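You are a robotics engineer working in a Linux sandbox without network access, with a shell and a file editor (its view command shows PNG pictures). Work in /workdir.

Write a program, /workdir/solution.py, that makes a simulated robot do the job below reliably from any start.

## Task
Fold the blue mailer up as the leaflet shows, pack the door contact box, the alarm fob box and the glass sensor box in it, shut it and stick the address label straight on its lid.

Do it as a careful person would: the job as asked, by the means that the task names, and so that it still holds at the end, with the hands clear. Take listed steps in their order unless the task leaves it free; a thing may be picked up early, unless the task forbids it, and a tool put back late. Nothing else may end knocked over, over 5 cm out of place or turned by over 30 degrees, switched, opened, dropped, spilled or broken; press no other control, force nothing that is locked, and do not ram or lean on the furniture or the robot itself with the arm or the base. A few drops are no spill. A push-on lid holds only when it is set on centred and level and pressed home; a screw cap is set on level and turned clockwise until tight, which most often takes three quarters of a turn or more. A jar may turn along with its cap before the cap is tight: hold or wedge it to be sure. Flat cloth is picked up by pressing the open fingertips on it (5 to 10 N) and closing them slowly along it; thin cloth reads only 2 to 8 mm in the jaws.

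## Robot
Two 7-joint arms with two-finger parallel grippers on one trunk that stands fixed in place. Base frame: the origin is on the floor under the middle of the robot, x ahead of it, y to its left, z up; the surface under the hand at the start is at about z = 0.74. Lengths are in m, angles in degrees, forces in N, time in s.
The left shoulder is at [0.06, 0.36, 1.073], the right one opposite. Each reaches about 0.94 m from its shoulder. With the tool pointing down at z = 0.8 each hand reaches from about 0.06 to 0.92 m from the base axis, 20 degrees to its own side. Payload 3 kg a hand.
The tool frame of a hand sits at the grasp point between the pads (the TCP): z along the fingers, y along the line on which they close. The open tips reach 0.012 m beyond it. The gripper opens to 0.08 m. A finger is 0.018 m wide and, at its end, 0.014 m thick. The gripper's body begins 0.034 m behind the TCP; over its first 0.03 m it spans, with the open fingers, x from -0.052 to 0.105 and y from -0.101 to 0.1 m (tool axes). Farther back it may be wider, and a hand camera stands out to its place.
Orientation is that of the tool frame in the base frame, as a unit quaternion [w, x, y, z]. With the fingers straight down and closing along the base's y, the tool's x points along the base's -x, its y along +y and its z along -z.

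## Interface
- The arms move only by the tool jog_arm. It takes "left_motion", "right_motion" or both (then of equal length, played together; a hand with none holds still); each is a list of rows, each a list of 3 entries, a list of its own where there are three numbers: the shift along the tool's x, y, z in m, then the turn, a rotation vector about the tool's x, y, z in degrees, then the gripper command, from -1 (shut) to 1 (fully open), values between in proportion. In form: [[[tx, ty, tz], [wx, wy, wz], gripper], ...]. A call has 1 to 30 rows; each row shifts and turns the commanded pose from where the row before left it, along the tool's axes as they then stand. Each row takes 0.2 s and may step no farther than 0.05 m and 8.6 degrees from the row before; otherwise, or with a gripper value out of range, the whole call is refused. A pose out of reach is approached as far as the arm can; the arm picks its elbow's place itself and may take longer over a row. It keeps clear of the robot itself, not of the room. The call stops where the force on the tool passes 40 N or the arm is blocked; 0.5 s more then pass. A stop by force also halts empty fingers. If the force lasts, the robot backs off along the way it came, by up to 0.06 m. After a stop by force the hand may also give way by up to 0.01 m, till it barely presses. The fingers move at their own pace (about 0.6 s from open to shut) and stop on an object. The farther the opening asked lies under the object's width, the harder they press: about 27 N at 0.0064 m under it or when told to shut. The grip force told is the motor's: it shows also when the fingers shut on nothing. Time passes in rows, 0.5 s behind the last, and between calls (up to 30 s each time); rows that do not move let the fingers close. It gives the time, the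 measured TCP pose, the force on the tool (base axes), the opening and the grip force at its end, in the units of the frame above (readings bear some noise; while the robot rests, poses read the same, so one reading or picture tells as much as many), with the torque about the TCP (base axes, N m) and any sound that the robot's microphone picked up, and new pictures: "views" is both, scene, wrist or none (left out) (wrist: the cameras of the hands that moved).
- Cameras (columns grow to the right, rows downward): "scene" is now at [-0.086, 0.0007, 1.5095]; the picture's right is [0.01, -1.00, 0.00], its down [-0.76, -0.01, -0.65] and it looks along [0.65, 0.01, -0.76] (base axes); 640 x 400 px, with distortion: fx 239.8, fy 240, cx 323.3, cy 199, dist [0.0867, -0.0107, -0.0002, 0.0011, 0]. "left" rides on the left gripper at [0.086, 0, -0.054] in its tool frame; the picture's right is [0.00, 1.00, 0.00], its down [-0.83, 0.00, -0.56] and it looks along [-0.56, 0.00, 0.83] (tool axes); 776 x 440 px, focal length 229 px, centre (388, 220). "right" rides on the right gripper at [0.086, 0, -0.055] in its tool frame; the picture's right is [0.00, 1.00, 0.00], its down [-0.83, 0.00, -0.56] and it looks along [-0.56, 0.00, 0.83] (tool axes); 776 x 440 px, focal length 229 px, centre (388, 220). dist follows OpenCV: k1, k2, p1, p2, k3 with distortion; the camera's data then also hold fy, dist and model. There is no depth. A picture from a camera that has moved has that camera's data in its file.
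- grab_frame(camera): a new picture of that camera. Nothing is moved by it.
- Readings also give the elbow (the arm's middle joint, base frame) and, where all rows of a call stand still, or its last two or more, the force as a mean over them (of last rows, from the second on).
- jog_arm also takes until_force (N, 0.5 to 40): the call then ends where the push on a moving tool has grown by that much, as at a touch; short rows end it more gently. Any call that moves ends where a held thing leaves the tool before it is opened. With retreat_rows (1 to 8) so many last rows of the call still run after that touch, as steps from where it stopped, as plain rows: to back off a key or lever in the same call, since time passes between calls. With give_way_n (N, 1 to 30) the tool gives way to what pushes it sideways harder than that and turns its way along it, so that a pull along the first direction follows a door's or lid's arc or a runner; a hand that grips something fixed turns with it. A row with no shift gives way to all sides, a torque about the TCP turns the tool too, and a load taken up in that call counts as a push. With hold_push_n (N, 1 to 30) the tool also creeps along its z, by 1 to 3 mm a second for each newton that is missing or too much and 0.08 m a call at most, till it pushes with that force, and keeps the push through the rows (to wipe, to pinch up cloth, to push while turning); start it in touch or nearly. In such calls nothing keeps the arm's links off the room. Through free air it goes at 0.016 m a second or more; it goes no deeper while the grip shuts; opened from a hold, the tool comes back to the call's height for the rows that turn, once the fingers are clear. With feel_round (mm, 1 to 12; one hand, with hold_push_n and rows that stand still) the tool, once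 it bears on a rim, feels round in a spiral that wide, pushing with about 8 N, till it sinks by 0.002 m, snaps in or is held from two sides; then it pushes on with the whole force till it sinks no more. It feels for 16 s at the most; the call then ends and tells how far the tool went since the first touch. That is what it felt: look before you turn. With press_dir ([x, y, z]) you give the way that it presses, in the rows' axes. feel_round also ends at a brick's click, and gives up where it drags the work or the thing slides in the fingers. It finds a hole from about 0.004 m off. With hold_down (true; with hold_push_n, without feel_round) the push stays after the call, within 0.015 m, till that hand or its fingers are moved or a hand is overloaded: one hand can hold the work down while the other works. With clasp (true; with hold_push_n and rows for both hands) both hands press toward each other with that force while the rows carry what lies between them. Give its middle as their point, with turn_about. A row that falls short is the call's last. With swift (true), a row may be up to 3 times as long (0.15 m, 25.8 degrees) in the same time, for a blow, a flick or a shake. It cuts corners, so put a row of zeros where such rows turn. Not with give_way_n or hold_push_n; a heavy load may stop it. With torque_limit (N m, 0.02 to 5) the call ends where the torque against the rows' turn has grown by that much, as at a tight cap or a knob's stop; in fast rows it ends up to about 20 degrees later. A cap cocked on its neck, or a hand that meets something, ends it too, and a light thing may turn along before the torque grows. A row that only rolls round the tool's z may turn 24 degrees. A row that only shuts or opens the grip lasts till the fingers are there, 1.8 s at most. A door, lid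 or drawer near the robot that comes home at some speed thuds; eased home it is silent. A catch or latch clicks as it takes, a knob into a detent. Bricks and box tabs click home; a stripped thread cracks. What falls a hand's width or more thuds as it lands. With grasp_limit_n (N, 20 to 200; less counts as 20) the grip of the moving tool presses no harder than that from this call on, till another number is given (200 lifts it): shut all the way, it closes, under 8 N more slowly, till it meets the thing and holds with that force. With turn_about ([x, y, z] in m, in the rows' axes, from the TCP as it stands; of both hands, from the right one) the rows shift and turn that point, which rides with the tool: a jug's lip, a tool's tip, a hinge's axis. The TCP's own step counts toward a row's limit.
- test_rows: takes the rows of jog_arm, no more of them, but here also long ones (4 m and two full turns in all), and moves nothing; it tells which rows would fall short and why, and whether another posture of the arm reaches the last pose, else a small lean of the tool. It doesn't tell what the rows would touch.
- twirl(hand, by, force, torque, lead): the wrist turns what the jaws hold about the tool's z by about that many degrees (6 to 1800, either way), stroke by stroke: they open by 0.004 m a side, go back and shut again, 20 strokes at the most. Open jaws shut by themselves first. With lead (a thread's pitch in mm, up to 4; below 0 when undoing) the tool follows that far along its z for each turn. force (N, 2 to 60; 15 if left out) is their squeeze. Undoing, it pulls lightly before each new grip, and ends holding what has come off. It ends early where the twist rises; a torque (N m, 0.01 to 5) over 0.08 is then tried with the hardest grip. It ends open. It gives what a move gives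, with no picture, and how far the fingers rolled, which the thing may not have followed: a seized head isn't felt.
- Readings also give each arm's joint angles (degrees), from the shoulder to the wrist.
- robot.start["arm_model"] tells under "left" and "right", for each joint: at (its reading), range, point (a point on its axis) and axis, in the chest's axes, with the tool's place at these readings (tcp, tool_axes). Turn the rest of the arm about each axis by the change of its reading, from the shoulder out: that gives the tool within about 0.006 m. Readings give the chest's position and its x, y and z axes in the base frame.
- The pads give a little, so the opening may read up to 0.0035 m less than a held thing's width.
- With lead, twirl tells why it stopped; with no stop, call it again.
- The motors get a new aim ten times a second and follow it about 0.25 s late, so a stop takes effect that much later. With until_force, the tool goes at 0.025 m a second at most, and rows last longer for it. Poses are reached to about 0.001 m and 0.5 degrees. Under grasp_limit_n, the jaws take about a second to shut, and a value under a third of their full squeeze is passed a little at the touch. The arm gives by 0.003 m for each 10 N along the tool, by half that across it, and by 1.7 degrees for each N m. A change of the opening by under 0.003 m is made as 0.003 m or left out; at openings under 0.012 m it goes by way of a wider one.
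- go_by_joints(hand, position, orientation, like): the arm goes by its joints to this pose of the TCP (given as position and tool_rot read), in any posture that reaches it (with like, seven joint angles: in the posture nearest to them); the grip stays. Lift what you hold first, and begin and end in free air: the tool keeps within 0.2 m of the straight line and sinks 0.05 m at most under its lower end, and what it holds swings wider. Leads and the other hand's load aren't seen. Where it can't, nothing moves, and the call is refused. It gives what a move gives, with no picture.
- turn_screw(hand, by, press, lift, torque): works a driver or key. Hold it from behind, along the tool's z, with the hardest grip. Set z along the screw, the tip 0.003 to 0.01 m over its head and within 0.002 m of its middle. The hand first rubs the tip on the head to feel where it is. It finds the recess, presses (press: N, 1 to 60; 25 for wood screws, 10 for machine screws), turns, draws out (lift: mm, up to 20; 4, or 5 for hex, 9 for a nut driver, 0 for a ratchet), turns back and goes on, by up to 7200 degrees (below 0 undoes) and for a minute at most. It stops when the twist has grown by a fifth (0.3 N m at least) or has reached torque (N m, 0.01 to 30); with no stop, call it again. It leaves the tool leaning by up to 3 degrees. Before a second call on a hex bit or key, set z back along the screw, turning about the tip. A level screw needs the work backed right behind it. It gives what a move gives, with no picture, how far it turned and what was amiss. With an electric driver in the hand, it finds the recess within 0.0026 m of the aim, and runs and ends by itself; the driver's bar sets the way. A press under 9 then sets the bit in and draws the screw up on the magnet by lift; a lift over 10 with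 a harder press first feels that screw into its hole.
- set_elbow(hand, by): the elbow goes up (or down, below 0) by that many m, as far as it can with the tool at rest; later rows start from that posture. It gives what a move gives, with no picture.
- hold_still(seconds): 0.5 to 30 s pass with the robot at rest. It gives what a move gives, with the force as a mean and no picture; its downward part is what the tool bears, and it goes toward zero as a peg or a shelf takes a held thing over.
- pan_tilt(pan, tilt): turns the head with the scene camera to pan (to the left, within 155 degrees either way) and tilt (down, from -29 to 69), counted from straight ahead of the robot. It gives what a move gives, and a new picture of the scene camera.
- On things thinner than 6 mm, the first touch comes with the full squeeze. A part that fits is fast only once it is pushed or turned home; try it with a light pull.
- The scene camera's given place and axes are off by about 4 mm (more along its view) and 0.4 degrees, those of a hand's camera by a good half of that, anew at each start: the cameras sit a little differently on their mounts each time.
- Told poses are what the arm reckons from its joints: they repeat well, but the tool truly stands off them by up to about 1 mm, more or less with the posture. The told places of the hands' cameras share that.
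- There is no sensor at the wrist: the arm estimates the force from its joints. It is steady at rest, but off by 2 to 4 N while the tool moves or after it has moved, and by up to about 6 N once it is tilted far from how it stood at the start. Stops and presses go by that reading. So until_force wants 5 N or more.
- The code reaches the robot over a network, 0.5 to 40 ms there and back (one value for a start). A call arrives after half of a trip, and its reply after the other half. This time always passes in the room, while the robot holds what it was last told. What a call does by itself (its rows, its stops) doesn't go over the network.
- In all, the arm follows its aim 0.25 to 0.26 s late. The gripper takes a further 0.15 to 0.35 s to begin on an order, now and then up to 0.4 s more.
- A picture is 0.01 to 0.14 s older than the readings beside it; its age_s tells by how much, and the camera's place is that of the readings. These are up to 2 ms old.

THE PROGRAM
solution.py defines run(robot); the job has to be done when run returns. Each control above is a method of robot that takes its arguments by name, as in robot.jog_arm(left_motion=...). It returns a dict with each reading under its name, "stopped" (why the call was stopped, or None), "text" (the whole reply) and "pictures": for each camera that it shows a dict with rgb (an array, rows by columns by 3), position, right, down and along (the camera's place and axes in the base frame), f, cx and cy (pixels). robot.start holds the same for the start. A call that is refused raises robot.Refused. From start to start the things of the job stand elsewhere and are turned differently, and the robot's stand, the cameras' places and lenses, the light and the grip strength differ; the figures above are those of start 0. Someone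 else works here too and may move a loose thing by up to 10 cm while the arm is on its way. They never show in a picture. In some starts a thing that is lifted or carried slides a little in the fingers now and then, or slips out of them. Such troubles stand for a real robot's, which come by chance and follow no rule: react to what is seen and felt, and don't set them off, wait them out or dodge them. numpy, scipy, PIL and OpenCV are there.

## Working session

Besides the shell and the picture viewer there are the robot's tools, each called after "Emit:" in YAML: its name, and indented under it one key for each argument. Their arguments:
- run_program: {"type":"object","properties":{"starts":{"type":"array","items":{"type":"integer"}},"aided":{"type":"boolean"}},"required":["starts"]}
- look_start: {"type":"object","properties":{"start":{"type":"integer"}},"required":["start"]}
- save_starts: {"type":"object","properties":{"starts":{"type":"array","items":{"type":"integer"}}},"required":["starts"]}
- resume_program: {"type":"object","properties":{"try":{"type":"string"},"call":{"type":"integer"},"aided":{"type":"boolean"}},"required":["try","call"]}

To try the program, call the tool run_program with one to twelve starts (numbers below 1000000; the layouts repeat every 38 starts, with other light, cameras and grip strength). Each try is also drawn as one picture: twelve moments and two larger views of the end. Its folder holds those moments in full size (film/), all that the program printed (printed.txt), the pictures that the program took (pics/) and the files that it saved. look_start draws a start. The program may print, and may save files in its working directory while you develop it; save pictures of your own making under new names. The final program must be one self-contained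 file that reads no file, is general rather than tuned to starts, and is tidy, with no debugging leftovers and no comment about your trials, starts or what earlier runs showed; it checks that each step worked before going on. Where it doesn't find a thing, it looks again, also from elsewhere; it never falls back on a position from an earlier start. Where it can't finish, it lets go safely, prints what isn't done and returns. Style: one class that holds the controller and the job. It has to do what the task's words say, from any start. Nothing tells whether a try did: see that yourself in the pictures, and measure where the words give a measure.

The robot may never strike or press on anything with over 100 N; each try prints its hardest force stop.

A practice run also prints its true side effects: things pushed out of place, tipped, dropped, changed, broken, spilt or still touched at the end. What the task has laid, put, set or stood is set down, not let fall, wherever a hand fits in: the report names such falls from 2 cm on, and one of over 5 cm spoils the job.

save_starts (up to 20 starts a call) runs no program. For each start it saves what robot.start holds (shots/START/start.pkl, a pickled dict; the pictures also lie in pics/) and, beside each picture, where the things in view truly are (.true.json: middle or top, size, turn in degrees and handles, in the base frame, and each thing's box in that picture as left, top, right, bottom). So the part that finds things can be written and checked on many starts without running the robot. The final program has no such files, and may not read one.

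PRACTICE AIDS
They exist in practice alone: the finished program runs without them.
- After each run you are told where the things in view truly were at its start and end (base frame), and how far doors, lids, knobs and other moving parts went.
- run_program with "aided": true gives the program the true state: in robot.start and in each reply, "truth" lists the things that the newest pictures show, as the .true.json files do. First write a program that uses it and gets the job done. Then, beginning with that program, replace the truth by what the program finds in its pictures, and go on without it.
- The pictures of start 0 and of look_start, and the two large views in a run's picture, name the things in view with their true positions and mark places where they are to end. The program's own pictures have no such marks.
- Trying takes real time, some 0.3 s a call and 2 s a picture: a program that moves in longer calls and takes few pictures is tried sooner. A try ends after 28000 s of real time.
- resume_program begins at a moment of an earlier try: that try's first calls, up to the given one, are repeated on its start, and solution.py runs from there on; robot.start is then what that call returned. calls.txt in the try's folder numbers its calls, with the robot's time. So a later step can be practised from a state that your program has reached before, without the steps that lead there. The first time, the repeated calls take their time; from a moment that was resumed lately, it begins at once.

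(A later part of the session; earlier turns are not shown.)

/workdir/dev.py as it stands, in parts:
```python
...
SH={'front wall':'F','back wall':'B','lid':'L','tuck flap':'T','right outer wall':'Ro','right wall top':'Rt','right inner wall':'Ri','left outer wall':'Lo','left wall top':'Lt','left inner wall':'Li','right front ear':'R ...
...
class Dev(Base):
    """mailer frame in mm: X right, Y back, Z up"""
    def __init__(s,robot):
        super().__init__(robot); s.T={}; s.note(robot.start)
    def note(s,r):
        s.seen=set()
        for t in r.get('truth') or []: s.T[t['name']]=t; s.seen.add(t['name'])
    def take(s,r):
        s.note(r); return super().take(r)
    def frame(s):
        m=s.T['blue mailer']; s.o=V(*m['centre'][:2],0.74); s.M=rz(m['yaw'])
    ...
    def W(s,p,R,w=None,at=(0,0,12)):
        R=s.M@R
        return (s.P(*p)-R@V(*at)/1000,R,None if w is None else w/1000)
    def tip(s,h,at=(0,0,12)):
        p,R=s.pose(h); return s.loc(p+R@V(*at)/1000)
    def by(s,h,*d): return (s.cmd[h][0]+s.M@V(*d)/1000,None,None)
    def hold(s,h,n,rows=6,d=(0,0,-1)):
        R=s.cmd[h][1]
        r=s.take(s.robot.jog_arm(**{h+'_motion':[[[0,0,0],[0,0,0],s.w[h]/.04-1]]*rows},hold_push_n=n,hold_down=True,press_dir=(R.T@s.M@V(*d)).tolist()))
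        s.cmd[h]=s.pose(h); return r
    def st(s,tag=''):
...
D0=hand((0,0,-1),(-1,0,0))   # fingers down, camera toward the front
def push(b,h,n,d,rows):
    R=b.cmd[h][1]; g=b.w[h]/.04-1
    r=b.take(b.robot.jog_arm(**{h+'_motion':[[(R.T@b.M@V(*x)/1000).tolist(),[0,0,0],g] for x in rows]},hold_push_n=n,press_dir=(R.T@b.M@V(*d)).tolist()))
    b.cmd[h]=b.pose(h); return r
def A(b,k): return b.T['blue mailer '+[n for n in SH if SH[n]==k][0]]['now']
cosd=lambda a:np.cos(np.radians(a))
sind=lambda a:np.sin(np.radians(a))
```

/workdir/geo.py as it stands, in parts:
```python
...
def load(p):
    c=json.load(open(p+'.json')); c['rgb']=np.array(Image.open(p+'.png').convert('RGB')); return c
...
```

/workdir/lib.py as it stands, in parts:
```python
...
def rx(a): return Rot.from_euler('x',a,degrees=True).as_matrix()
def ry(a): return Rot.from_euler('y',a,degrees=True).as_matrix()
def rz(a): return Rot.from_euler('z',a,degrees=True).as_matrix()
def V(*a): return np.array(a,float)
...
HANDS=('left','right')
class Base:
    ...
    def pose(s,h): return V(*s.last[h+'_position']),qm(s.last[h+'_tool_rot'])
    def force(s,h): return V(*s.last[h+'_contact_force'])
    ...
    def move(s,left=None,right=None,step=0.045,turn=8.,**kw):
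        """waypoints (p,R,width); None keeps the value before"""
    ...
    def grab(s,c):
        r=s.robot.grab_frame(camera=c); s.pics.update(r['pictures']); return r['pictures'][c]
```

```bash
cd /workdir; cat > solution.py <<'E'
import sys; sys.path.insert(0,'/workdir')
from dev import *
def run(robot):
    b=Dev(robot); b.w={'left':0,'right':0}; b.grab('left'); b.take(robot.hold_still(seconds=.5)); b.frame(); W=b.W
    R=rz(90)@D0; toe=(0,-14,12)
    push(b,'right',8,(0,1,0),[(0,3*sind(a),3*cosd(a)) for a in np.arange(25,50,2.45)]); b.st('lift')
    def at(t,back=0):
        d=min(10,t*t/500); Rt=rx(min(40,max(0,t-50)*1))@R
        if t<=90: return W((50,-58-70*cosd(t)-1.5*sind(t)-back,70*sind(t)-d),Rt,0,toe)
        return W((50,-58-60*cosd(t)-1.5*sind(t)-back,60*sind(t)-1.5*cosd(t)),Rt,0,toe)
    last=50
    for t in (60,90,110,130):
        b.move(right=[at(x) for x in range(last+5,t+1,5)]); b.st(str(t))
        last=max(30,t-60)
        b.move(right=[at(x) for x in range(t-5,last-1,-5)]); print('  back',last,A(b,'F'),end=' ')
        b.take(robot.hold_still(seconds=5)); print(A(b,'F'))
    b.move(right=W((50,-150,70),R,0,toe),views='both'); b.st()
    for i in range(3):
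        b.take(robot.hold_still(seconds=15)); print(A(b,'F'))
E
```

```text
(no output)
```

Emit:
resume_program:
  try: "runs/012_start12"
  call: 18
  aided: true

```text
start 12: the program ran to its end; ended at 118 s after 19 calls; force stops 0; side effects: post box is still touched; picture: runs/013_start12/film.png
truly, at the start (base frame, m): blue mailer middle [0.468, -0.073, 0.741], turned -90.0 degrees; door contact box middle [0.514, 0.309, 0.753], turned 4.0 degrees; blue mailer inside top [0.472, -0.073, 0.743], turned -90.0 degrees; alarm fob box middle [0.505, 0.387, 0.752], turned 7.0 degrees; glass sensor box middle [0.496, 0.464, 0.753], turned 10.0 degrees; address label middle [0.395, -0.405, 0.815], turned -70.0 degrees; blue mailer back wall middle [0.563, -0.074, 0.741], turned to -0.0 degrees (shut 90.0, open 0.0); blue mailer right back ear middle [0.561, -0.19, 0.741], turned to 0.0 degrees (shut 90.0, open 0.0); blue mailer right outer wall middle [0.468, -0.202, 0.741], turned to -0.0 degrees (shut 90.0, open 0.0); blue mailer lid middle [0.656, -0.074, 0.741], turned to -0.0 degrees (shut 90.0, open 0.0); blue mailer right lid wing middle [0.655, -0.182, 0.741], turned to 0.0 degrees (shut 90.0, open 0.0); blue mailer right wall top middle [0.468, -0.241, 0.741], turned to 0.0 degrees (shut 90.0, open 0.0); yellow pick tray middle [0.505, 0.387, 0.746], turned 7.0 degrees; blue mailer left back ear middle [0.562, 0.043, 0.741], turned to 0.0 degrees (shut 90.0, open 0.0); blue mailer right inner wall middle [0.467, -0.28, 0.741], turned to 0.0 degrees (shut 90.0, open 0.0); blue mailer front wall middle [0.374, -0.073, 0.741], turned to 0.0 degrees (shut 90.0, open 0.0)
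truly, at the end (base frame, m): blue mailer middle [0.473, -0.075, 0.741], turned -90.0 degrees; door contact box middle [0.514, 0.309, 0.753], turned 4.0 degrees; blue mailer inside top [0.477, -0.075, 0.743], turned -90.0 degrees; alarm fob box middle [0.505, 0.387, 0.752], turned 7.0 degrees; glass sensor box middle [0.496, 0.464, 0.753], turned 10.0 degrees; address label middle [0.395, -0.405, 0.815], turned -70.0 degrees; blue mailer back wall middle [0.567, -0.074, 0.741], turned to 0.0 degrees (shut 90.0, open 0.0); blue mailer left outer wall middle [0.472, 0.054, 0.742], turned to 0.0 degrees (shut 90.0, open 0.0); blue mailer front wall middle [0.379, -0.075, 0.748], turned to 10.3 degrees (shut 90.0, open 0.0); blue mailer right front ear middle [0.38, -0.191, 0.748], turned to 0.0 degrees (shut 90.0, open 0.0); blue mailer left back ear middle [0.565, 0.042, 0.742], turned to 0.0 degrees (shut 90.0, open 0.0); blue mailer left front ear middle [0.38, 0.041, 0.748], turned to 0.0 degrees (shut 90.0, open 0.0); blue mailer left wall top middle [0.472, 0.093, 0.742], turned to -0.0 degrees (shut 90.0, open 0.0); blue mailer right outer wall middle [0.473, -0.204, 0.742], turned to 0.0 degrees (shut 90.0, open 0.0); blue mailer right back ear middle [0.566, -0.191, 0.742], turned to 0.0 degrees (shut 90.0, open 0.0); blue mailer lid middle [0.66, -0.074, 0.741], turned to -0.0 degrees (shut 90.0, open 0.0)
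truly, parts that move: blue mailer back wall turns from 90 (shut) to 0 (open) degrees: -0 at the start, -0 to -0 on the way, 0 at the end; blue mailer right back ear turns from 90 (shut) to 0 (open) degrees: 0 at the start, 0 to 0 on the way, 0 at the end; blue mailer right outer wall turns from 90 (shut) to 0 (open) degrees: -0 at the start, -0 to -0 on the way, 0 at the end; blue mailer lid turns from 90 (shut) to 0 (open) degrees: -0 at the start, -0 to -0 on the way, -0 at the end; blue mailer right lid wing turns from 90 (shut) to 0 (open) degrees: 0 at the start, 0 to 0 on the way, 0 at the end; blue mailer right wall top turns from 90 (shut) to 0 (open) degrees: 0 at the start, 0 to 0 on the way, -0 at the end; blue mailer left back ear turns from 90 (shut) to 0 (open) degrees: 0 at the start, 0 to 0 on the way, 0 at the end; blue mailer right inner wall turns from 90 (shut) to 0 (open) degrees: 0 at the start, 0 to 0 on the way, 0 at the end
lift c2 [F10] M[0 0 1] -90/0 l[-20.3 10.1 8. ] f[-5 -3 29] w0 r[ 49.4 -106.1 56.6] f[-1 0 1] w0 
60 c3 [F10] M[0 0 1] -90/0 l[-20.3 10.1 8. ] f[-4 -2 28] w0 r[ 49.5 -108.2 51.6] f[ 1 -1 1] w0 
  back 30 10.3 10.3
90 c6 [F10] M[0 0 1] -90/0 l[-20.3 10.2 8. ] f[-4 -2 27] w0 r[ 49.9 -69.7 50.7] f[ 0 -1 0] w0 
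  back 30 10.3 10.3
110 c9 [F10] M[0 0 1] -90/0 l[-20.2 10.2 8. ] f[-5 -3 29] w0 r[ 50.1 -49. 47.4] f[ 1 -1 -1] w0 
  back 50 10.3 10.3
130 c12 [F10] M[1 0 1] -90/0 l[-20.2 10.2 8. ] f[-4 -3 28] w0 r[ 50.1 -30.4 37.1] f[ 0 -2 -1] w0 
  back 70 10.3 10.3
c15 [F10] M[1 0 1] -90/0 l[-20.1 10.2 8. ] f[-4 -2 28] w0 r[ 49.6 -163.1 69.7] f[ 0 0 -2] w0 
10.3
10.3
10.3
```

```bash
cd /workdir; cat > meas.py <<'E'
import json,numpy as np,collections
np.set_printoptions(precision=1,suppress=True)
acc=collections.defaultdict(list)
for s in range(38):
    T={}
    for c in ('scene','left','right'):
        for t in json.load(open(f'shots/{s}/pics/000_{c}.true.json'))['things']: T.setdefault(t['name'],t)
    m=T['blue mailer']; o=np.array(m['centre']); a=np.radians(m['yaw'])
    M=np.array([[np.cos(a),np.sin(a),0],[-np.sin(a),np.cos(a),0],[0,0,1]])
    for n,t in T.items():
        if 'pivot' in t:
            acc[n].append(np.r_[M@(t['pivot']-o),M@(t['centre']-o)]*1000)
    for n in ('mailer leaflet','label feeder','yellow pick tray','address label'):
        if n in T: acc[n].append(np.r_[(M@(T[n]['centre']-o))*1000,(T[n]['yaw']-m['yaw']+180)%360-180])
for n,v in acc.items():
    v=np.array(v); print(n,len(v),v.mean(0),*( (v.min(0),v.max(0)) if len(v[0])==4 else ()))
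E
python3 meas.py
python3 -c "
from PIL import Image
import numpy as np
ims=[np.array(Image.open(f'shots/{s}/pics/000_scene.png').convert('RGB'))[70:290,140:520] for s in range(20,38)]
ims+=[ims[0]*0]*2
Image.fromarray(np.vstack([np.hstack(ims[i*4:i*4+4]) for i in range(5)])).save('m0.png')
"
```

```text
blue mailer right outer wall 36 [ 93.2   0.1   0.  128.9   0.    0. ]
blue mailer right back ear 37 [ 89.8  95.3   0.  116.3  93.2   0. ]
blue mailer back wall 34 [-0.1 59.   0.  -0.  94.7  0. ]
blue mailer right wall top 36 [164.3   0.1   0.  167.7   0.1   0. ]
blue mailer right front ear 28 [ 89.9 -95.1   0.  116.4 -93.1   0. ]
blue mailer right inner wall 32 [171.    0.2   0.  206.    0.2   0. ]
blue mailer front wall 23 [ -0.  -59.    0.    0.1 -94.2   0. ]
blue mailer right lid wing 26 [ 81.9 185.9   0.  108.4 187.4   0. ]
blue mailer left front ear 14 [ -89.9  -95.1    0.  -116.4  -93.     0. ]
yellow pick tray 34 [-384.3    8.1    5.     6.6] [-460.  -269.3    5.  -165. ] [-186.6  263.1    5.   162. ]
address label 38 [322.1  50.9  74.    2.4] [ 253.8 -165.5   74.   -51. ] [415.5 333.9  74.   67. ]
blue mailer left outer wall 13 [ -93.4   -0.1    0.  -129.2   -0.2    0. ]
blue mailer lid 16 [  0.  130.    0.   -0.1 187.6   0. ]
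blue mailer tuck flap 6 [  0.3 244.6   0.    0.3 276.7   0. ]
blue mailer left lid wing 6 [ -82.1  185.6    0.  -108.6  187.4    0. ]
blue mailer left back ear 8 [ -89.8   95.3    0.  -116.3   93.1    0. ]
blue mailer left inner wall 12 [-171.3    0.1    0.  -206.3    0.2    0. ]
blue mailer left wall top 9 [-164.2    0.2    0.  -168.1    0.3    0. ]
label feeder 9 [317.4  66.1  36.   -0.8] [ 261.3 -106.2   36.   -26. ] [403.5 236.1  36.   35. ]
```

View /workdir/m0.png

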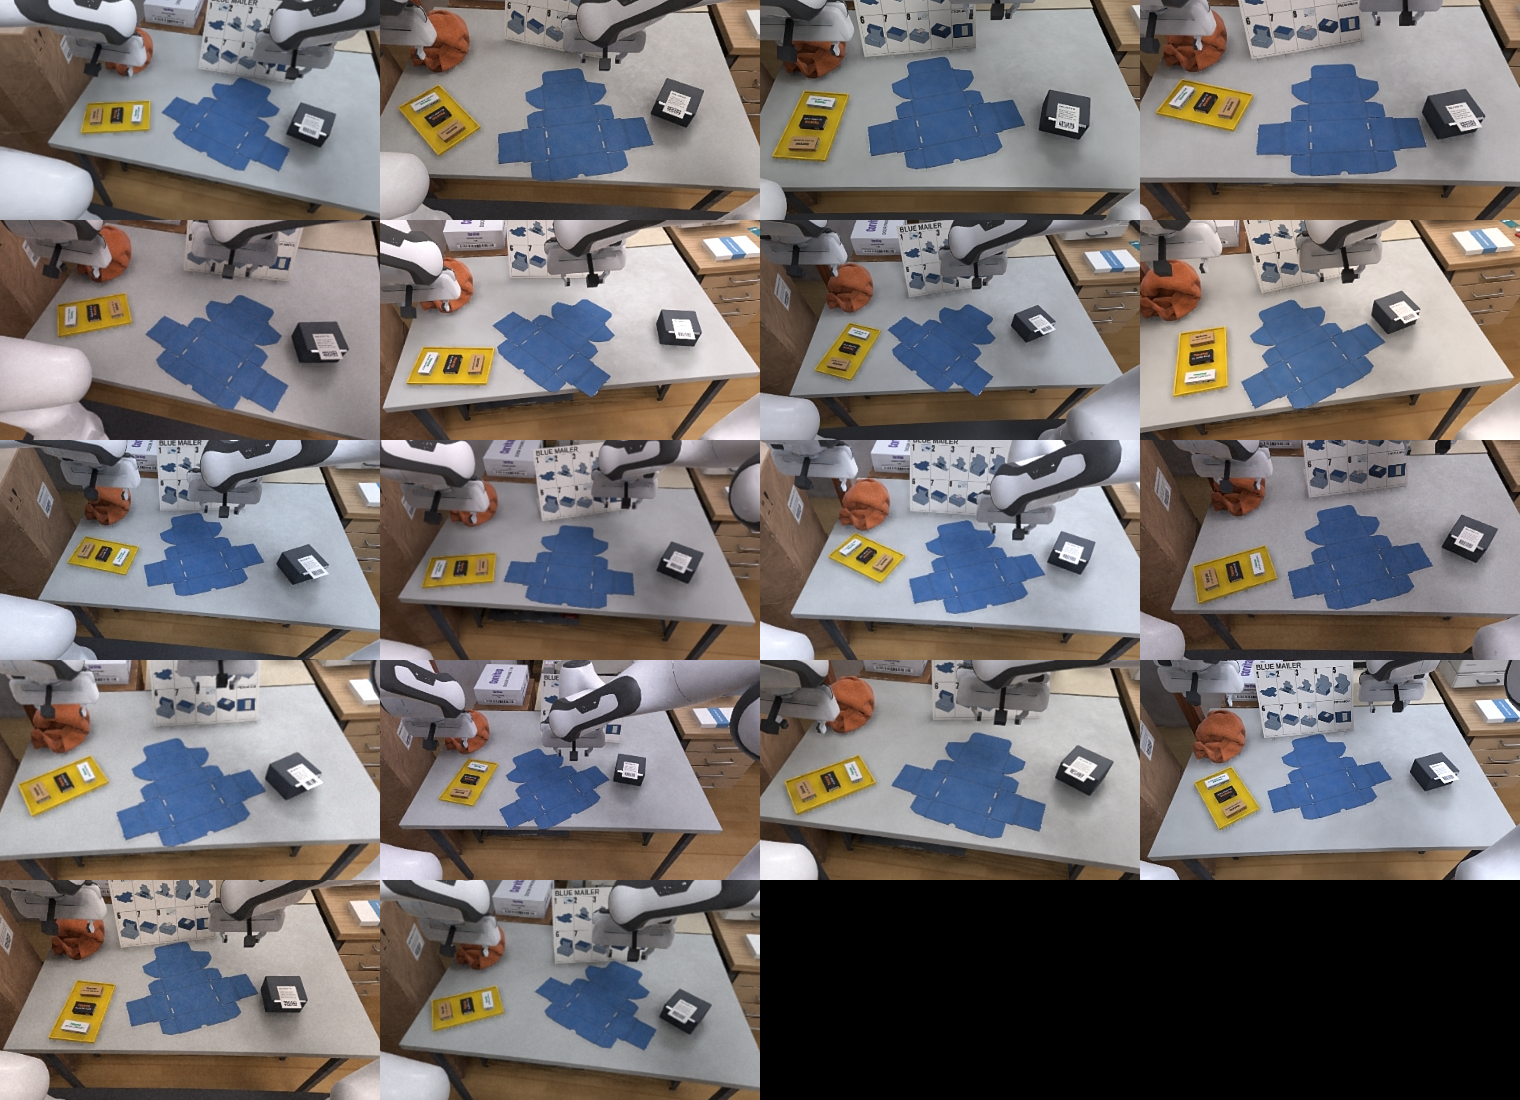

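```bash
cd /workdir; cat > model.py <<'E'
from lib import *
def sym(h): return h+[(-x,y) for x,y in h[::-1]]
def mir(p): return [(-x,y) for x,y in p[::-1]]
EAR=[(90,62),(141,62.5),(145,66),(145,112),(120,126),(90,128)]
RIGHT={'o':[(93.2,-60),(164.3,-60),(164.3,60),(93.2,60)],'t':[(164.3,-56),(171.1,-56),(171.1,56),(164.3,56)],
 'i':[(171.1,-56),(241,-53),(241,53),(171.1,56)],'b':EAR,'f':[(x,-y) for x,y in EAR[::-1]],
 'w':[(82,134),(95,136),(108,142),(120,151),(132,164),(144.5,182),(144.5,217),(82,239)]}
PAN={'0':(None,None,None,sym([(93.2,-59),(93.2,59)])),
 'F':('0',(0,-59),(-1,0),sym([(0,-118),(7.5,-121),(11,-129),(90,-129),(90,-59)])[:-1]),
 'B':('0',(0,59),(1,0),sym([(90,59),(90,130)])),
 'L':('B',(0,130),(1,0),sym([(82.5,130),(82.5,245)])),
 'T':('L',(0,244.6),(1,0),sym([(77.5,244.6),(77.5,292),(75,301),(68,308),(58,310.5)]))}
for S,s in (('R',1),('L',-1)):
    for k,par,x in (('o','0',93.2),('t',S+'o',164.3),('i',S+'t',171.1),('f','F',89.9),('b','B',89.9),('w','L',82)):
        PAN[S+k]=(par,(s*x,0),(0,-s),RIGHT[k] if s>0 else mir(RIGHT[k]))
def frames(ang):
    """flat (x,y,z) -> folded, mm"""
    T={'0':(np.eye(3),np.zeros(3))}
    for k,(par,piv,ax,_) in PAN.items():
        if par is None: continue
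        R=Rot.from_rotvec(V(*ax,0)*ang.get(k,0),degrees=True).as_matrix(); c=V(*piv,1.5)
        Rp,tp=T[par]; T[k]=(Rp@R,Rp@(c-R@c)+tp)
    return T
def on(ang,k,x,y,z=0):
    R,t=frames(ang)[k]; return R@V(x,y,z)+t
def _fill(poly,st=3):
    P=np.array(poly,np.float32); lo,hi=P.min(0),P.max(0)
    G=[(x,y) for x in np.arange(lo[0],hi[0],st) for y in np.arange(lo[1],hi[1],st) if cv2.pointPolygonTest(P,(float(x),float(y)),False)>0]
    for a,b in zip(P,np.roll(P,-1,0)):
        G+=list(np.linspace(a,b,int(np.linalg.norm(b-a)/2)+2))
    return np.c_[np.array(G),np.full(len(G),1.5)]
FILL={k:_fill(v[3]) for k,v in PAN.items()}
def parts(w):
    h=w/2; c,s=np.cos(np.radians(34)),np.sin(np.radians(34))
    P={'body':((0,0,-66),(28,101,31),np.eye(3)),'rear':((-42,0,-68),(14,21,18),np.eye(3)),'cam':((95,0,-68),(21,21,12),ry(-34)),
       'arm':((55,0,-86),(32,10,5),ry(-20)),'wrist':((0,0,-180),(46,46,75),np.eye(3))}
    for n,g in (('+',1),('-',-1)):
        P['tip'+n]=((0,g*(h+7),2.5),(9,7,9.5),np.eye(3)); P['fin'+n]=((0,g*(h+15),-16),(10,4,11),rx(g*30)); P['root'+n]=((0,g*(h+17),-30),(10.5,8,6),np.eye(3))
    return P
def _surf(c,e,R):
    G=np.stack(np.meshgrid(*[np.linspace(-1,1,max(2,int(x/3))) for x in e]),-1).reshape(-1,3)
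    G=G[np.abs(G).max(1)>.999]*e; return G@R.T+c
def dist(pts,c,e,R):
    q=np.abs((pts-c)@R)-e
    return (np.linalg.norm(np.maximum(q,0),axis=1)+np.minimum(q.max(1),0)).min()
def boxes(tcp,R,w): return {n:(tcp+R@V(*c),V(*e),R@Q) for n,(c,e,Q) in parts(w).items()}
def clear(hands,ang,lim=5):
    """hands: {name:(tcp mm,R,w mm)} in the mailer frame"""
    T=frames(ang); out=[]; B={h:boxes(*v) for h,v in hands.items()}
    for h,bx in B.items():
        for n,b in bx.items():
            z=b[0][2]-np.abs(b[2][2])@b[1]
            if z<lim: out.append(f'{h}.{n}/tab {z:.0f}')
            for k in PAN:
                d=dist(FILL[k]@T[k][0].T+T[k][1],*b)-1.5
                if d<lim: out.append(f'{h}.{n}/{k} {d:.0f}')
    if len(B)==2:
        a,b=B.values(); best=min((dist(_surf(*x),*y),n,m) for n,x in a.items() for m,y in b.items())
        if best[0]<40: out.append('HANDS %.0f %s/%s'%best)
    return ', '.join(out)
E
cat >> dev.py <<'E'
import model
def angles(b): return {SH[n[12:]]:t['now'] for n,t in b.T.items() if n[12:] in SH}
def clr(b,lim=3):
    m=b.T['blue mailer']; o=V(*m['centre'][:2],.74); M=rz(m['yaw'])
    print('     ~',model.clear({h[0]:(M.T@(b.pose(h)[0]-o)*1000,M.T@b.pose(h)[1],b.last[h+'_width']*1000) for h in HANDS},angles(b),lim))
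def rows_of(b,h,ways):
    p,R=b.cmd[h]; out=[]
    for p1,R1,w in ways:
        out.append([(R.T@(p1-p)).tolist(),Rot.from_matrix(R.T@R1).as_rotvec(degrees=True).tolist(),w/.04-1]); p,R=p1,R1
    return out
E
cat > solution.py <<'E'
import sys; sys.path.insert(0,'/workdir')
from dev import *
def run(robot):
    b=Dev(robot); b.frame(); W=b.W
    H=rx(-35)@D0
    R=rz(90)@D0; toe=(0,40,12); X=50
    b.move(right=W((X,-170,150),R,80),left=W((-150,60,200),H,0),views='both')
    b.move(right=W((X,-135,5),rx(4)@R,80,toe),left=[W((-20,35,100),H,0),W((-20,35,10),H,0)])
    b.hold('left',28); b.st('hold'); clr(b)
    b.move(right=W((X,-131,1.2),rx(4)@R,80,toe),step=.001)
    push(b,'right',10,(0,1,0),[(0,0,0)]*5); b.st('edge')
    p0=b.tip('right',toe); print(p0)
    hinge=p0+V(0,70,0)
    def at(t,a,r=70,d=0): return W(hinge+V(0,-r*cosd(t),r*sind(t)-d),rx(a)@R,80,toe)
    b.move(right=[at(t,4+t) for t in np.arange(1,11,1.)]); b.st('10'); b.grab('left')
    b.move(right=[at(t,4+t) for t in np.arange(12,21,2.)]); b.st('20')
    b.move(right=[at(t,4+t) for t in np.arange(22,31,2.)]); b.st('30'); clr(b)
    b.move(right=[at(t,4+t*1,70-(t-30)*.3) for t in np.arange(32,41,2.)]); b.st('40'); clr(b)
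    b.move(right=[at(t,44,70-(t-30)*.3) for t in np.arange(42,61,2.)]); b.st('60'); clr(b)
    b.grab('left'); b.grab('right')
E
```

```text
(no output)
```

Emit:
run_program:
  starts: [12]
  aided: true

```text
start 12: the program ran to its end; ended at 20 s after 13 calls; force stops 0; side effects: post box is still touched; picture: runs/014_start12/film.png
truly, at the start (base frame, m): blue mailer middle [0.468, -0.073, 0.741], turned -90.0 degrees; door contact box middle [0.514, 0.309, 0.753], turned 4.0 degrees; blue mailer inside top [0.472, -0.073, 0.743], turned -90.0 degrees; alarm fob box middle [0.505, 0.387, 0.752], turned 7.0 degrees; glass sensor box middle [0.496, 0.464, 0.753], turned 10.0 degrees; address label middle [0.395, -0.405, 0.815], turned -70.0 degrees; blue mailer back wall middle [0.563, -0.074, 0.741], turned to -0.0 degrees (shut 90.0, open 0.0); blue mailer right back ear middle [0.561, -0.19, 0.741], turned to 0.0 degrees (shut 90.0, open 0.0); blue mailer right outer wall middle [0.468, -0.202, 0.741], turned to -0.0 degrees (shut 90.0, open 0.0); blue mailer lid middle [0.656, -0.074, 0.741], turned to -0.0 degrees (shut 90.0, open 0.0); blue mailer right lid wing middle [0.655, -0.182, 0.741], turned to 0.0 degrees (shut 90.0, open 0.0); blue mailer right wall top middle [0.468, -0.241, 0.741], turned to 0.0 degrees (shut 90.0, open 0.0); yellow pick tray middle [0.505, 0.387, 0.746], turned 7.0 degrees; blue mailer left back ear middle [0.562, 0.043, 0.741], turned to 0.0 degrees (shut 90.0, open 0.0); blue mailer right inner wall middle [0.467, -0.28, 0.741], turned to 0.0 degrees (shut 90.0, open 0.0); blue mailer front wall middle [0.374, -0.073, 0.741], turned to 0.0 degrees (shut 90.0, open 0.0)
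truly, at the end (base frame, m): blue mailer middle [0.471, -0.074, 0.741], turned -90.0 degrees; door contact box middle [0.514, 0.309, 0.753], turned 4.0 degrees; blue mailer inside top [0.475, -0.074, 0.743], turned -90.0 degrees; alarm fob box middle [0.505, 0.387, 0.752], turned 7.0 degrees; glass sensor box middle [0.496, 0.464, 0.753], turned 10.0 degrees; blue mailer back wall middle [0.566, -0.074, 0.742], turned to 0.0 degrees (shut 90.0, open 0.0); blue mailer front wall middle [0.377, -0.075, 0.742], turned to 0.1 degrees (shut 90.0, open 0.0); blue mailer left back ear middle [0.564, 0.042, 0.742], turned to 0.0 degrees (shut 90.0, open 0.0); blue mailer right front ear middle [0.378, -0.191, 0.742], turned to 0.0 degrees (shut 90.0, open 0.0); blue mailer left outer wall middle [0.471, 0.055, 0.742], turned to 0.0 degrees (shut 90.0, open 0.0); blue mailer right outer wall middle [0.471, -0.203, 0.742], turned to 0.0 degrees (shut 90.0, open 0.0); blue mailer right back ear middle [0.564, -0.191, 0.742], turned to 0.0 degrees (shut 90.0, open 0.0); blue mailer lid middle [0.658, -0.074, 0.742], turned to -0.0 degrees (shut 90.0, open 0.0); blue mailer left wall top middle [0.471, 0.093, 0.742], turned to -0.0 degrees (shut 90.0, open 0.0); blue mailer right wall top middle [0.471, -0.242, 0.742], turned to 0.0 degrees (shut 90.0, open 0.0); blue mailer left front ear middle [0.378, 0.042, 0.742], turned to 0.0 degrees (shut 90.0, open 0.0)
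truly, parts that move: blue mailer back wall turns from 90 (shut) to 0 (open) degrees: -0 at the start, -0 to -0 on the way, 0 at the end; blue mailer right back ear turns from 90 (shut) to 0 (open) degrees: 0 at the start, 0 to 0 on the way, 0 at the end; blue mailer right outer wall turns from 90 (shut) to 0 (open) degrees: -0 at the start, -0 to -0 on the way, 0 at the end; blue mailer lid turns from 90 (shut) to 0 (open) degrees: -0 at the start, -0 to -0 on the way, -0 at the end; blue mailer right lid wing turns from 90 (shut) to 0 (open) degrees: 0 at the start, 0 to 0 on the way, 0 at the end; blue mailer right wall top turns from 90 (shut) to 0 (open) degrees: 0 at the start, 0 to 0 on the way, 0 at the end; blue mailer left back ear turns from 90 (shut) to 0 (open) degrees: 0 at the start, 0 to 0 on the way, 0 at the end; blue mailer right inner wall turns from 90 (shut) to 0 (open) degrees: 0 at the start, 0 to 0 on the way, 0 at the end
hold c3 [] M[1 0 1] -90/0 l[-19.8 34.9 7.8] f[-5 -7 28] w0 r[ 49.8 -95.4 8. ] f[ 2 0 -1] w80 
     ~ l.tip+/tab 3, l.tip+/0 -0, l.tip-/tab 3, l.tip-/0 -0, HANDS 21 cam/body
edge c5 [] M[1 3 1] -90/0 l[-18.8 37.5 7.8] f[-5 -4 28] w0 r[ 49.5 -86.6 3.8] f[ 0 -9 1] w80 
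[  49.5748 -126.5553    1.2792]
10 c6 [] M[1 3 1] -90/0 l[-18.9 37.6 7.8] f[-4 -3 27] w0 r[ 50.2 -84. 24.1] f[ 2 0 -2] w80 
20 c7 [] M[1 3 1] -90/0 l[-18.9 37.6 7.8] f[-4 -3 27] w0 r[ 50.4 -83.4 41.4] f[ 1 0 -1] w80 
30 c8 [] M[1 3 1] -90/0 l[-18.9 37.6 7.8] f[-4 -3 27] w0 r[ 50.1 -81.3 59.2] f[ 0 -1 -1] w80 
     ~ l.tip+/tab 3, l.tip+/0 0, l.tip-/tab 3, l.tip-/0 0, HANDS 27 cam/body
40 c9 [] M[1 3 1] -90/0 l[-18.8 37.7 7.8] f[-5 -3 28] w0 r[ 50.3 -76.7 73. ] f[0 1 0] w80 
     ~ l.tip+/tab 3, l.tip+/0 -0, l.tip-/tab 3, l.tip-/0 0
60 c10 [] M[1 3 1] -90/0 l[-18.8 37.7 7.8] f[-5 -3 28] w0 r[ 50.8 -55.6 82.4] f[-2 -1 0] w80 
     ~ l.tip+/tab 3, l.tip+/0 -0, l.tip-/tab 3, l.tip-/0 0, HANDS 40 cam/body
```

```bash
cd /workdir; cat > solution.py <<'E'
import sys; sys.path.insert(0,'/workdir')
from dev import *
def run(robot):
    b=Dev(robot); b.frame(); W=b.W
    H=rx(-35)@D0
    R=rz(90)@D0; toe=(0,-14,12); X=50
    b.move(right=W((X,-170,150),R,0),left=W((-150,60,200),H,0),views='both')
    b.move(right=W((X,-135,4),R,0,toe),left=[W((-20,35,100),H,0),W((-20,35,10),H,0)])
    b.hold('left',30); b.st('hold')
    b.move(right=W((X,-131,-.2),R,0,toe),step=.001)
    push(b,'right',13,(0,1,0),[(0,0,0)]*5+[(0,1.5*sind(a),1.5*cosd(a)) for a in np.arange(25)*1.2]); b.st('lift')
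    push(b,'right',13,(0,1,0),[(0,1.5*sind(a),1.5*cosd(a)) for a in 30+np.arange(10)*1.2]); b.st('lift'); clr(b)
    b.grab('left')
    b.move(right=[b.by('right',0,-30,-10)]); b.st('off')
    R=D0@rz(180)
    def at(t,r=55): return W(model.on({'F':t},'F',X,-59-r,0),rx(min(50,max(35,t-30)))@R,0,(9,0,12))
    t0=A(b,'F')
    b.move(right=[W((X,-175,60),rz(90)@D0),W((X,-175,60),rx(35)@R)]); b.st(); clr(b)
    last=int(t0)-6
    b.move(right=[at(last,85),at(last)]); b.st(); clr(b)
    for t in (60,90,110,125):
        b.move(right=[at(x) for x in range(last+5,t+1,5)]); b.st(str(t)); clr(b)
        last=max(30,t-40)
        b.move(right=[at(x) for x in range(t-5,last-1,-5)]); print('  back',last,A(b,'F'))
E
```

```text
(no output)
```

Emit:
run_program:
  starts: [12]
  aided: true

```text
start 12: the program ran to its end; ended at 35 s after 18 calls; force stops 3, the hardest at 458 N; side effects: none; picture: runs/015_start12/film.png
truly, at the start (base frame, m): blue mailer middle [0.468, -0.073, 0.741], turned -90.0 degrees; door contact box middle [0.514, 0.309, 0.753], turned 4.0 degrees; blue mailer inside top [0.472, -0.073, 0.743], turned -90.0 degrees; alarm fob box middle [0.505, 0.387, 0.752], turned 7.0 degrees; glass sensor box middle [0.496, 0.464, 0.753], turned 10.0 degrees; address label middle [0.395, -0.405, 0.815], turned -70.0 degrees; blue mailer back wall middle [0.563, -0.074, 0.741], turned to -0.0 degrees (shut 90.0, open 0.0); blue mailer right back ear middle [0.561, -0.19, 0.741], turned to 0.0 degrees (shut 90.0, open 0.0); blue mailer right outer wall middle [0.468, -0.202, 0.741], turned to -0.0 degrees (shut 90.0, open 0.0); blue mailer lid middle [0.656, -0.074, 0.741], turned to -0.0 degrees (shut 90.0, open 0.0); blue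 mailer right lid wing middle [0.655, -0.182, 0.741], turned to 0.0 degrees (shut 90.0, open 0.0); blue mailer right wall top middle [0.468, -0.241, 0.741], turned to 0.0 degrees (shut 90.0, open 0.0); yellow pick tray middle [0.505, 0.387, 0.746], turned 7.0 degrees; blue mailer left back ear middle [0.562, 0.043, 0.741], turned to 0.0 degrees (shut 90.0, open 0.0); blue mailer right inner wall middle [0.467, -0.28, 0.741], turned to 0.0 degrees (shut 90.0, open 0.0); blue mailer front wall middle [0.374, -0.073, 0.741], turned to 0.0 degrees (shut 90.0, open 0.0)
truly, at the end (base frame, m): blue mailer middle [0.494, -0.071, 0.741], turned -93.0 degrees; door contact box middle [0.514, 0.309, 0.753], turned 4.0 degrees; blue mailer inside top [0.498, -0.072, 0.743], turned -93.0 degrees; alarm fob box middle [0.505, 0.387, 0.752], turned 7.0 degrees; glass sensor box middle [0.496, 0.464, 0.753], turned 10.0 degrees; address label middle [0.395, -0.405, 0.815], turned -70.0 degrees; blue mailer front wall middle [0.4, -0.067, 0.742], turned to 0.3 degrees (shut 90.0, open 0.0); blue mailer right front ear middle [0.395, -0.183, 0.742], turned to 0.0 degrees (shut 90.0, open 0.0); blue mailer back wall middle [0.588, -0.076, 0.741], turned to -0.0 degrees (shut 90.0, open 0.0); blue mailer left outer wall middle [0.5, 0.058, 0.742], turned to 0.0 degrees (shut 90.0, open 0.0); blue mailer left back ear middle [0.592, 0.041, 0.742], turned to 0.0 degrees (shut 90.0, open 0.0); blue mailer right outer wall middle [0.488, -0.2, 0.742], turned to 0.0 degrees (shut 90.0, open 0.0); blue mailer left front ear middle [0.406, 0.049, 0.742], turned to 0.0 degrees (shut 90.0, open 0.0); blue mailer left wall top middle [0.501, 0.096, 0.742], turned to -0.0 degrees (shut 90.0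, open 0.0); blue mailer right back ear middle [0.582, -0.192, 0.742], turned to 0.0 degrees (shut 90.0, open 0.0); blue mailer right wall top middle [0.486, -0.239, 0.742], turned to -0.0 degrees (shut 90.0, open 0.0)
truly, parts that move: blue mailer back wall turns from 90 (shut) to 0 (open) degrees: -0 at the start, -0 to -0 on the way, -0 at the end; blue mailer right back ear turns from 90 (shut) to 0 (open) degrees: 0 at the start, 0 to 0 on the way, 0 at the end; blue mailer right outer wall turns from 90 (shut) to 0 (open) degrees: -0 at the start, -0 to -0 on the way, 0 at the end; blue mailer lid turns from 90 (shut) to 0 (open) degrees: -0 at the start, -0 to -0 on the way, 0 at the end; blue mailer right lid wing turns from 90 (shut) to 0 (open) degrees: 0 at the start, 0 to 0 on the way, 0 at the end; blue mailer right wall top turns from 90 (shut) to 0 (open) degrees: 0 at the start, 0 to 0 on the way, -0 at the end; blue mailer left back ear turns from 90 (shut) to 0 (open) degrees: 0 at the start, 0 to 0 on the way, 0 at the end; blue mailer right inner wall turns from 90 (shut) to 0 (open) degrees: 0 at the start, 0 to 0 on the way, -0 at the end
hold c3 [] M[1 1 1] -90/0 l[-19.7 35.5 7.8] f[-6 -8 30] w0 r[ 49.3 -149.3 4. ] f[ 2 0 -1] w0 
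lift c5 [] M[0 6 1] -90/0 l[-19.6 36. 8.3] f[0 0 2] w0 r[ 49.8 -142.6 0.2] f[ 1 -1 0] w10 in row 3 (right hand): the force on the tool passed its limit 
lift c6 [] M[-1 24 1] -93/0 l[-19.7 36.3 8.3] f[0 0 3] w0 r[ 49.7 -119.2 11.9] f[0 0 0] w0 
     ~ l.tip+/0 0, l.tip-/0 0, HANDS 20 cam/body
off c7 [] M[-1 24 1] -93/0 l[-19.7 36.2 8.3] f[0 1 3] w0 r[ 50. -148.5 2.8] f[ 1 2 -1] w0 
c8 [] M[-1 24 1] -93/0 l[-19.7 35.9 8.3] f[ 0 -1 4] w0 r[ 50.2 -174.9 60.6] f[0 0 1] w0 
     ~ l.tip+/0 0, l.tip-/0 0
c9 [] M[-2 26 1] -93/0 l[-19.3 35.6 8.5] f[-1 1 -1] w0 r[ 50.2 -156.6 5.4] f[0 2 1] w0 in row 3 (right hand): the force on the tool passed its limit 
     ~ l.tip+/0 0, l.tip-/0 0, r.tip+/tab 0, r.tip-/tab 0
60 c10 [] M[-2 26 1] -93/0 l[-19.3 35.6 8.5] f[-1 0 0] w0 r[ 49.7 -154.2 5.3] f[0 3 3] w0 in row 2 (right hand): the force on the tool passed its limit 
     ~ l.tip+/0 0, l.tip-/0 0, r.tip+/tab 0, r.tip-/tab 0
  back 30 0.3
90 c12 [] M[-2 26 2] -93/0 l[-19.2 35.6 8.5] f[-1 1 0] w0 r[ 49.7 -67.9 48.9] f[-1 -1 0] w0 
     ~ l.tip+/0 0, l.tip-/0 0
  back 50 0.3
110 c14 [] M[-2 26 1] -93/0 l[-19.2 35.6 8.5] f[-1 0 0] w0 r[ 49.7 -49. 46.6] f[ 0 -2 -2] w0 
     ~ l.tip+/0 0, l.tip-/0 0, HANDS 37 cam/cam
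  back 70 0.3
125 c16 [] M[-2 26 1] -93/0 l[-19.2 35.5 8.5] f[-1 0 0] w0 r[ 50. -35.8 41. ] f[0 0 1] w0 
     ~ l.tip+/0 0, l.tip-/0 0, HANDS 32 cam/cam
  back 85 0.3
```

```bash
cd /workdir; python3 - <<'E'
s=open('dev.py').read()
s=s.replace("""        s.note(r); return super().take(r)
""","""        s.note(r); super().take(r)
        if r.get('stopped') and 'as much as was asked' not in r['stopped'] and s.strict:
            s.st('STOP'); print(r['stopped']); clr(s); s.strict=False; s.grab('left'); s.grab('right'); raise SystemExit
        return r
""").replace("s.T={}; s.note(robot.start)","s.T={}; s.strict=True; s.note(robot.start)")
s+='''
def main(f):
    def run(robot):
        try: f(robot)
        except SystemExit: pass
    return run
'''
open('dev.py','w').write(s)
E
cat > solution.py <<'E'
import sys; sys.path.insert(0,'/workdir')
from dev import *
@main
def run(robot):
    b=Dev(robot); b.frame(); W=b.W
    H=rx(-35)@D0
    R=rz(90)@D0; toe=(0,-14,12); X=50
    b.move(right=W((X,-170,150),R,0),left=W((-150,60,200),H,0),views='both')
    b.move(right=W((X,-135,4),R,0,toe),left=[W((-20,35,100),H,0),W((-20,35,12),H,0)])
    b.move(right=W((X,-133,0),R,0,toe),left=W((-20,35,5),H,0),step=.0015)
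    b.hold('left',25); b.st('hold')
    b.move(right=W((X,-127,0),R,0,toe),step=.001); b.st('edge')
    push(b,'right',11,(0,1,0),[(0,0,0)]*5+[(0,1.5*sind(a),1.5*cosd(a)) for a in np.arange(25)*1.2]); b.st('lift')
    push(b,'right',11,(0,1,0),[(0,1.5*sind(a),1.5*cosd(a)) for a in 30+np.arange(10)*1.2]); b.st('lift'); clr(b)
    b.grab('left')
    b.move(right=[b.by('right',0,-30,0)]); b.st('off')
    t0=A(b,'F')
    if t0<15: return
    R=D0@rz(180)
    def at(t,r=55): return W(model.on({'F':t},'F',X,-59-r,0),rx(min(50,max(35,t-30)))@R,0,(9,0,12))
    b.move(right=[W((X,-175,60),rz(90)@D0),W((X,-175,60),rx(35)@R)]); b.st(); clr(b)
    last=int(t0)
    b.move(right=[W((X,-150,18),rx(35)@R,0,(9,0,12)),at(last-3)]); b.st(); clr(b)
    for t in (60,90,110,125):
        b.move(right=[at(x) for x in range(last+5,t+1,5)]); b.st(str(t)); clr(b)
        last=max(30,t-40)
        b.move(right=[at(x) for x in range(t-5,last-1,-5)]); print('  back',last,A(b,'F'))
E
```

```text
(no output)
```

Emit:
run_program:
  starts: [12]
  aided: true

```text
start 12: the program ran to its end; ended at 44 s after 19 calls; force stops 0; side effects: post box is still touched; post box front is still touched; picture: runs/016_start12/film.png
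truly, at the start (base frame, m): blue mailer middle [0.468, -0.073, 0.741], turned -90.0 degrees; door contact box middle [0.514, 0.309, 0.753], turned 4.0 degrees; blue mailer inside top [0.472, -0.073, 0.743], turned -90.0 degrees; alarm fob box middle [0.505, 0.387, 0.752], turned 7.0 degrees; glass sensor box middle [0.496, 0.464, 0.753], turned 10.0 degrees; address label middle [0.395, -0.405, 0.815], turned -70.0 degrees; blue mailer back wall middle [0.563, -0.074, 0.741], turned to -0.0 degrees (shut 90.0, open 0.0); blue mailer right back ear middle [0.561, -0.19, 0.741], turned to 0.0 degrees (shut 90.0, open 0.0); blue mailer right outer wall middle [0.468, -0.202, 0.741], turned to -0.0 degrees (shut 90.0, open 0.0); blue mailer lid middle [0.656, -0.074, 0.741], turned to -0.0 degrees (shut 90.0, open 0.0); blue mailer right lid wing middle [0.655, -0.182, 0.741], turned to 0.0 degrees (shut 90.0, open 0.0); blue mailer right wall top middle [0.468, -0.241, 0.741], turned to 0.0 degrees (shut 90.0, open 0.0); yellow pick tray middle [0.505, 0.387, 0.746], turned 7.0 degrees; blue mailer left back ear middle [0.562, 0.043, 0.741], turned to 0.0 degrees (shut 90.0, open 0.0); blue mailer right inner wall middle [0.467, -0.28, 0.741], turned to 0.0 degrees (shut 90.0, open 0.0); blue mailer front wall middle [0.374, -0.073, 0.741], turned to 0.0 degrees (shut 90.0, open 0.0)
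truly, at the end (base frame, m): blue mailer middle [0.474, -0.074, 0.741], turned -90.0 degrees; door contact box middle [0.514, 0.309, 0.753], turned 4.0 degrees; blue mailer inside top [0.478, -0.074, 0.743], turned -90.0 degrees; alarm fob box middle [0.505, 0.387, 0.752], turned 7.0 degrees; glass sensor box middle [0.496, 0.464, 0.753], turned 10.0 degrees; address label middle [0.395, -0.405, 0.815], turned -70.0 degrees; blue mailer front wall middle [0.409, -0.075, 0.776], turned to 80.5 degrees (shut 90.0, open 0.0); blue mailer back wall middle [0.568, -0.074, 0.741], turned to 0.0 degrees (shut 90.0, open 0.0); blue mailer right front ear middle [0.41, -0.191, 0.775], turned to 0.0 degrees (shut 90.0, open 0.0); blue mailer left back ear middle [0.566, 0.043, 0.742], turned to 0.0 degrees (shut 90.0, open 0.0); blue mailer left outer wall middle [0.473, 0.055, 0.742], turned to 0.0 degrees (shut 90.0, open 0.0); blue mailer right outer wall middle [0.474, -0.203, 0.742], turned to 0.0 degrees (shut 90.0, open 0.0); blue mailer left front ear middle [0.408, 0.041, 0.775], turned to 0.0 degrees (shut 90.0, open 0.0); blue mailer right back ear middle [0.567, -0.19, 0.742], turned to 0.0 degrees (shut 90.0, open 0.0); blue mailer left wall top middle [0.472, 0.093, 0.742], turned to -0.0 degrees (shut 90.0, open 0.0); blue mailer right wall top middle [0.475, -0.242, 0.742], turned to -0.0 degrees (shut 90.0, open 0.0)
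truly, parts that move: blue mailer back wall turns from 90 (shut) to 0 (open) degrees: -0 at the start, -0 to 0.1 on the way, 0 at the end; blue mailer right back ear turns from 90 (shut) to 0 (open) degrees: 0 at the start, 0 to 0 on the way, 0 at the end; blue mailer right outer wall turns from 90 (shut) to 0 (open) degrees: -0 at the start, -0 to -0 on the way, 0 at the end; blue mailer lid turns from 90 (shut) to 0 (open) degrees: -0 at the start, -0 to -0 on the way, -0 at the end; blue mailer right lid wing turns from 90 (shut) to 0 (open) degrees: 0 at the start, 0 to 0 on the way, 0 at the end; blue mailer right wall top turns from 90 (shut) to 0 (open) degrees: 0 at the start, 0 to 0 on the way, -0 at the end; blue mailer left back ear turns from 90 (shut) to 0 (open) degrees: 0 at the start, 0 to 0 on the way, 0 at the end; blue mailer right inner wall turns from 90 (shut) to 0 (open) degrees: 0 at the start, 0 to 0 on the way, 0 at the end
hold c4 [] M[1 0 1] -90/0 l[-20.3 35.4 7.8] f[-7 -6 26] w0 r[ 49.8 -146.9 0.2] f[ 0 -1 0] w0 
edge c5 [] M[1 1 1] -90/0 l[-20.1 35.7 7.9] f[-6 -5 24] w0 r[ 50.2 -142.6 0.3] f[-1 -3 0] w0 
lift c6 [F29] M[1 5 1] -90/0 l[-19.6 39.8 8. ] f[-4 1 24] w0 r[ 51.8 -128.4 35. ] f[ 4 -9 1] w0 
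lift c7 [F42] M[1 5 1] -90/0 l[-19.6 39.8 8. ] f[-4 1 24] w0 r[ 51.8 -119. 48.6] f[ 3 -10 3] w0 
     ~ l.tip+/tab 3, l.tip+/0 0, l.tip-/tab 3, l.tip-/0 0, r.tip-/F -2, HANDS 23 cam/body
off c8 [F16] M[1 5 1] -90/0 l[-19.6 39.8 7.9] f[-4 1 24] w0 r[ 50.4 -146.1 48. ] f[0 1 0] w0 
c9 [F16] M[1 5 1] -90/0 l[-19.6 39.8 7.9] f[-4 1 24] w0 r[ 47.5 -172.5 59.2] f[-1 0 1] w0 
     ~ l.tip+/tab 3, l.tip+/0 0, l.tip-/tab 3, l.tip-/0 0
c10 [F20] M[1 5 1] -90/0 l[-19.5 40.1 8. ] f[-4 1 24] w0 r[ 48.1 -117.8 5.9] f[ 1 -4 1] w0 
     ~ l.tip+/tab 3, l.tip+/0 -0, l.tip-/tab 3, l.tip-/0 0, r.tip+/tab 1, r.tip+/F -1, r.fin+/F -2, r.tip-/tab 1, r.tip-/F -1, r.fin-/F -2
60 c11 [F55] M[1 5 2] -90/0 l[-19.5 40.1 7.9] f[-3 0 26] w0 r[ 48.5 -93.6 42.7] f[ 0 -4 -3] w0 
     ~ l.tip+/tab 3, l.tip+/0 -0, l.tip-/tab 3, l.tip-/0 -0, r.tip+/F -1, r.fin+/F 1, r.tip-/F -1, r.fin-/F 1, HANDS 40 cam/cam
  back 30 32.7
90 c13 [F85] M[1 6 1] -90/0 l[-19.5 40.1 7.9] f[-2 0 26] w0 r[ 48.4 -64.8 50.4] f[-2 -4 0] w0 
     ~ l.tip+/tab 3, l.tip+/0 0, l.tip-/tab 3, l.tip-/0 0, r.tip+/F 0, r.tip-/F 0
  back 50 48.4
110 c15 [F105] M[1 6 1] -90/0 l[-19.5 40.1 7.9] f[-2 0 27] w0 r[ 47.9 -46.4 47.3] f[ 0 -3 -1] w0 
     ~ l.tip+/tab 3, l.tip+/0 0, l.tip-/tab 3, l.tip-/0 0, r.tip+/F 0, r.tip-/F 0, HANDS 38 cam/cam
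  back 70 66.5
125 c17 [F120] M[1 6 1] -90/0 l[-19.5 40.1 7.9] f[-2 1 26] w0 r[ 48.3 -33.2 42.1] f[-1 -4 0] w0 
     ~ l.tip+/tab 3, l.tip+/0 0, l.tip-/tab 3, l.tip-/0 0, r.tip+/F 1, r.tip-/F 1, HANDS 33 cam/cam
  back 85 80.5
```

```bash
cd /workdir; cat >> dev.py <<'E'
def resume(robot,wl=None,wr=None):
    b=Dev(robot)
    if wl is not None: b.w['left']=wl/1000
    if wr is not None: b.w['right']=wr/1000
    b.take(robot.pan_tilt(pan=0,tilt=52)) if 'blue mailer' not in b.T else None
    b.frame(); return b
E
cat > solution.py <<'E'
import sys; sys.path.insert(0,'/workdir')
from dev import *
@main
def run(robot):
    b=resume(robot,0,0); W=b.W; X=50
    R=D0@rz(180)
    def at(t,r=55): return W(model.on({'F':t},'F',X,-59-r,0),rx(min(55,max(35,t-30)))@R,0,(9,0,12))
    last=55
    for t in (56,70,85,100,115,130,140):
        b.move(right=[at(x) for x in list(range(last+5,t,5))+[t]]); mx=A(b,'F'); f=b.force('right')
        last=max(25,t-65)
        b.move(right=[at(x) for x in list(range(t-5,last,-5))+[last]]); print(mx,f,'  back',last,A(b,'F'))
    clr(b); b.grab('right')
E
```

```text
(no output)
```

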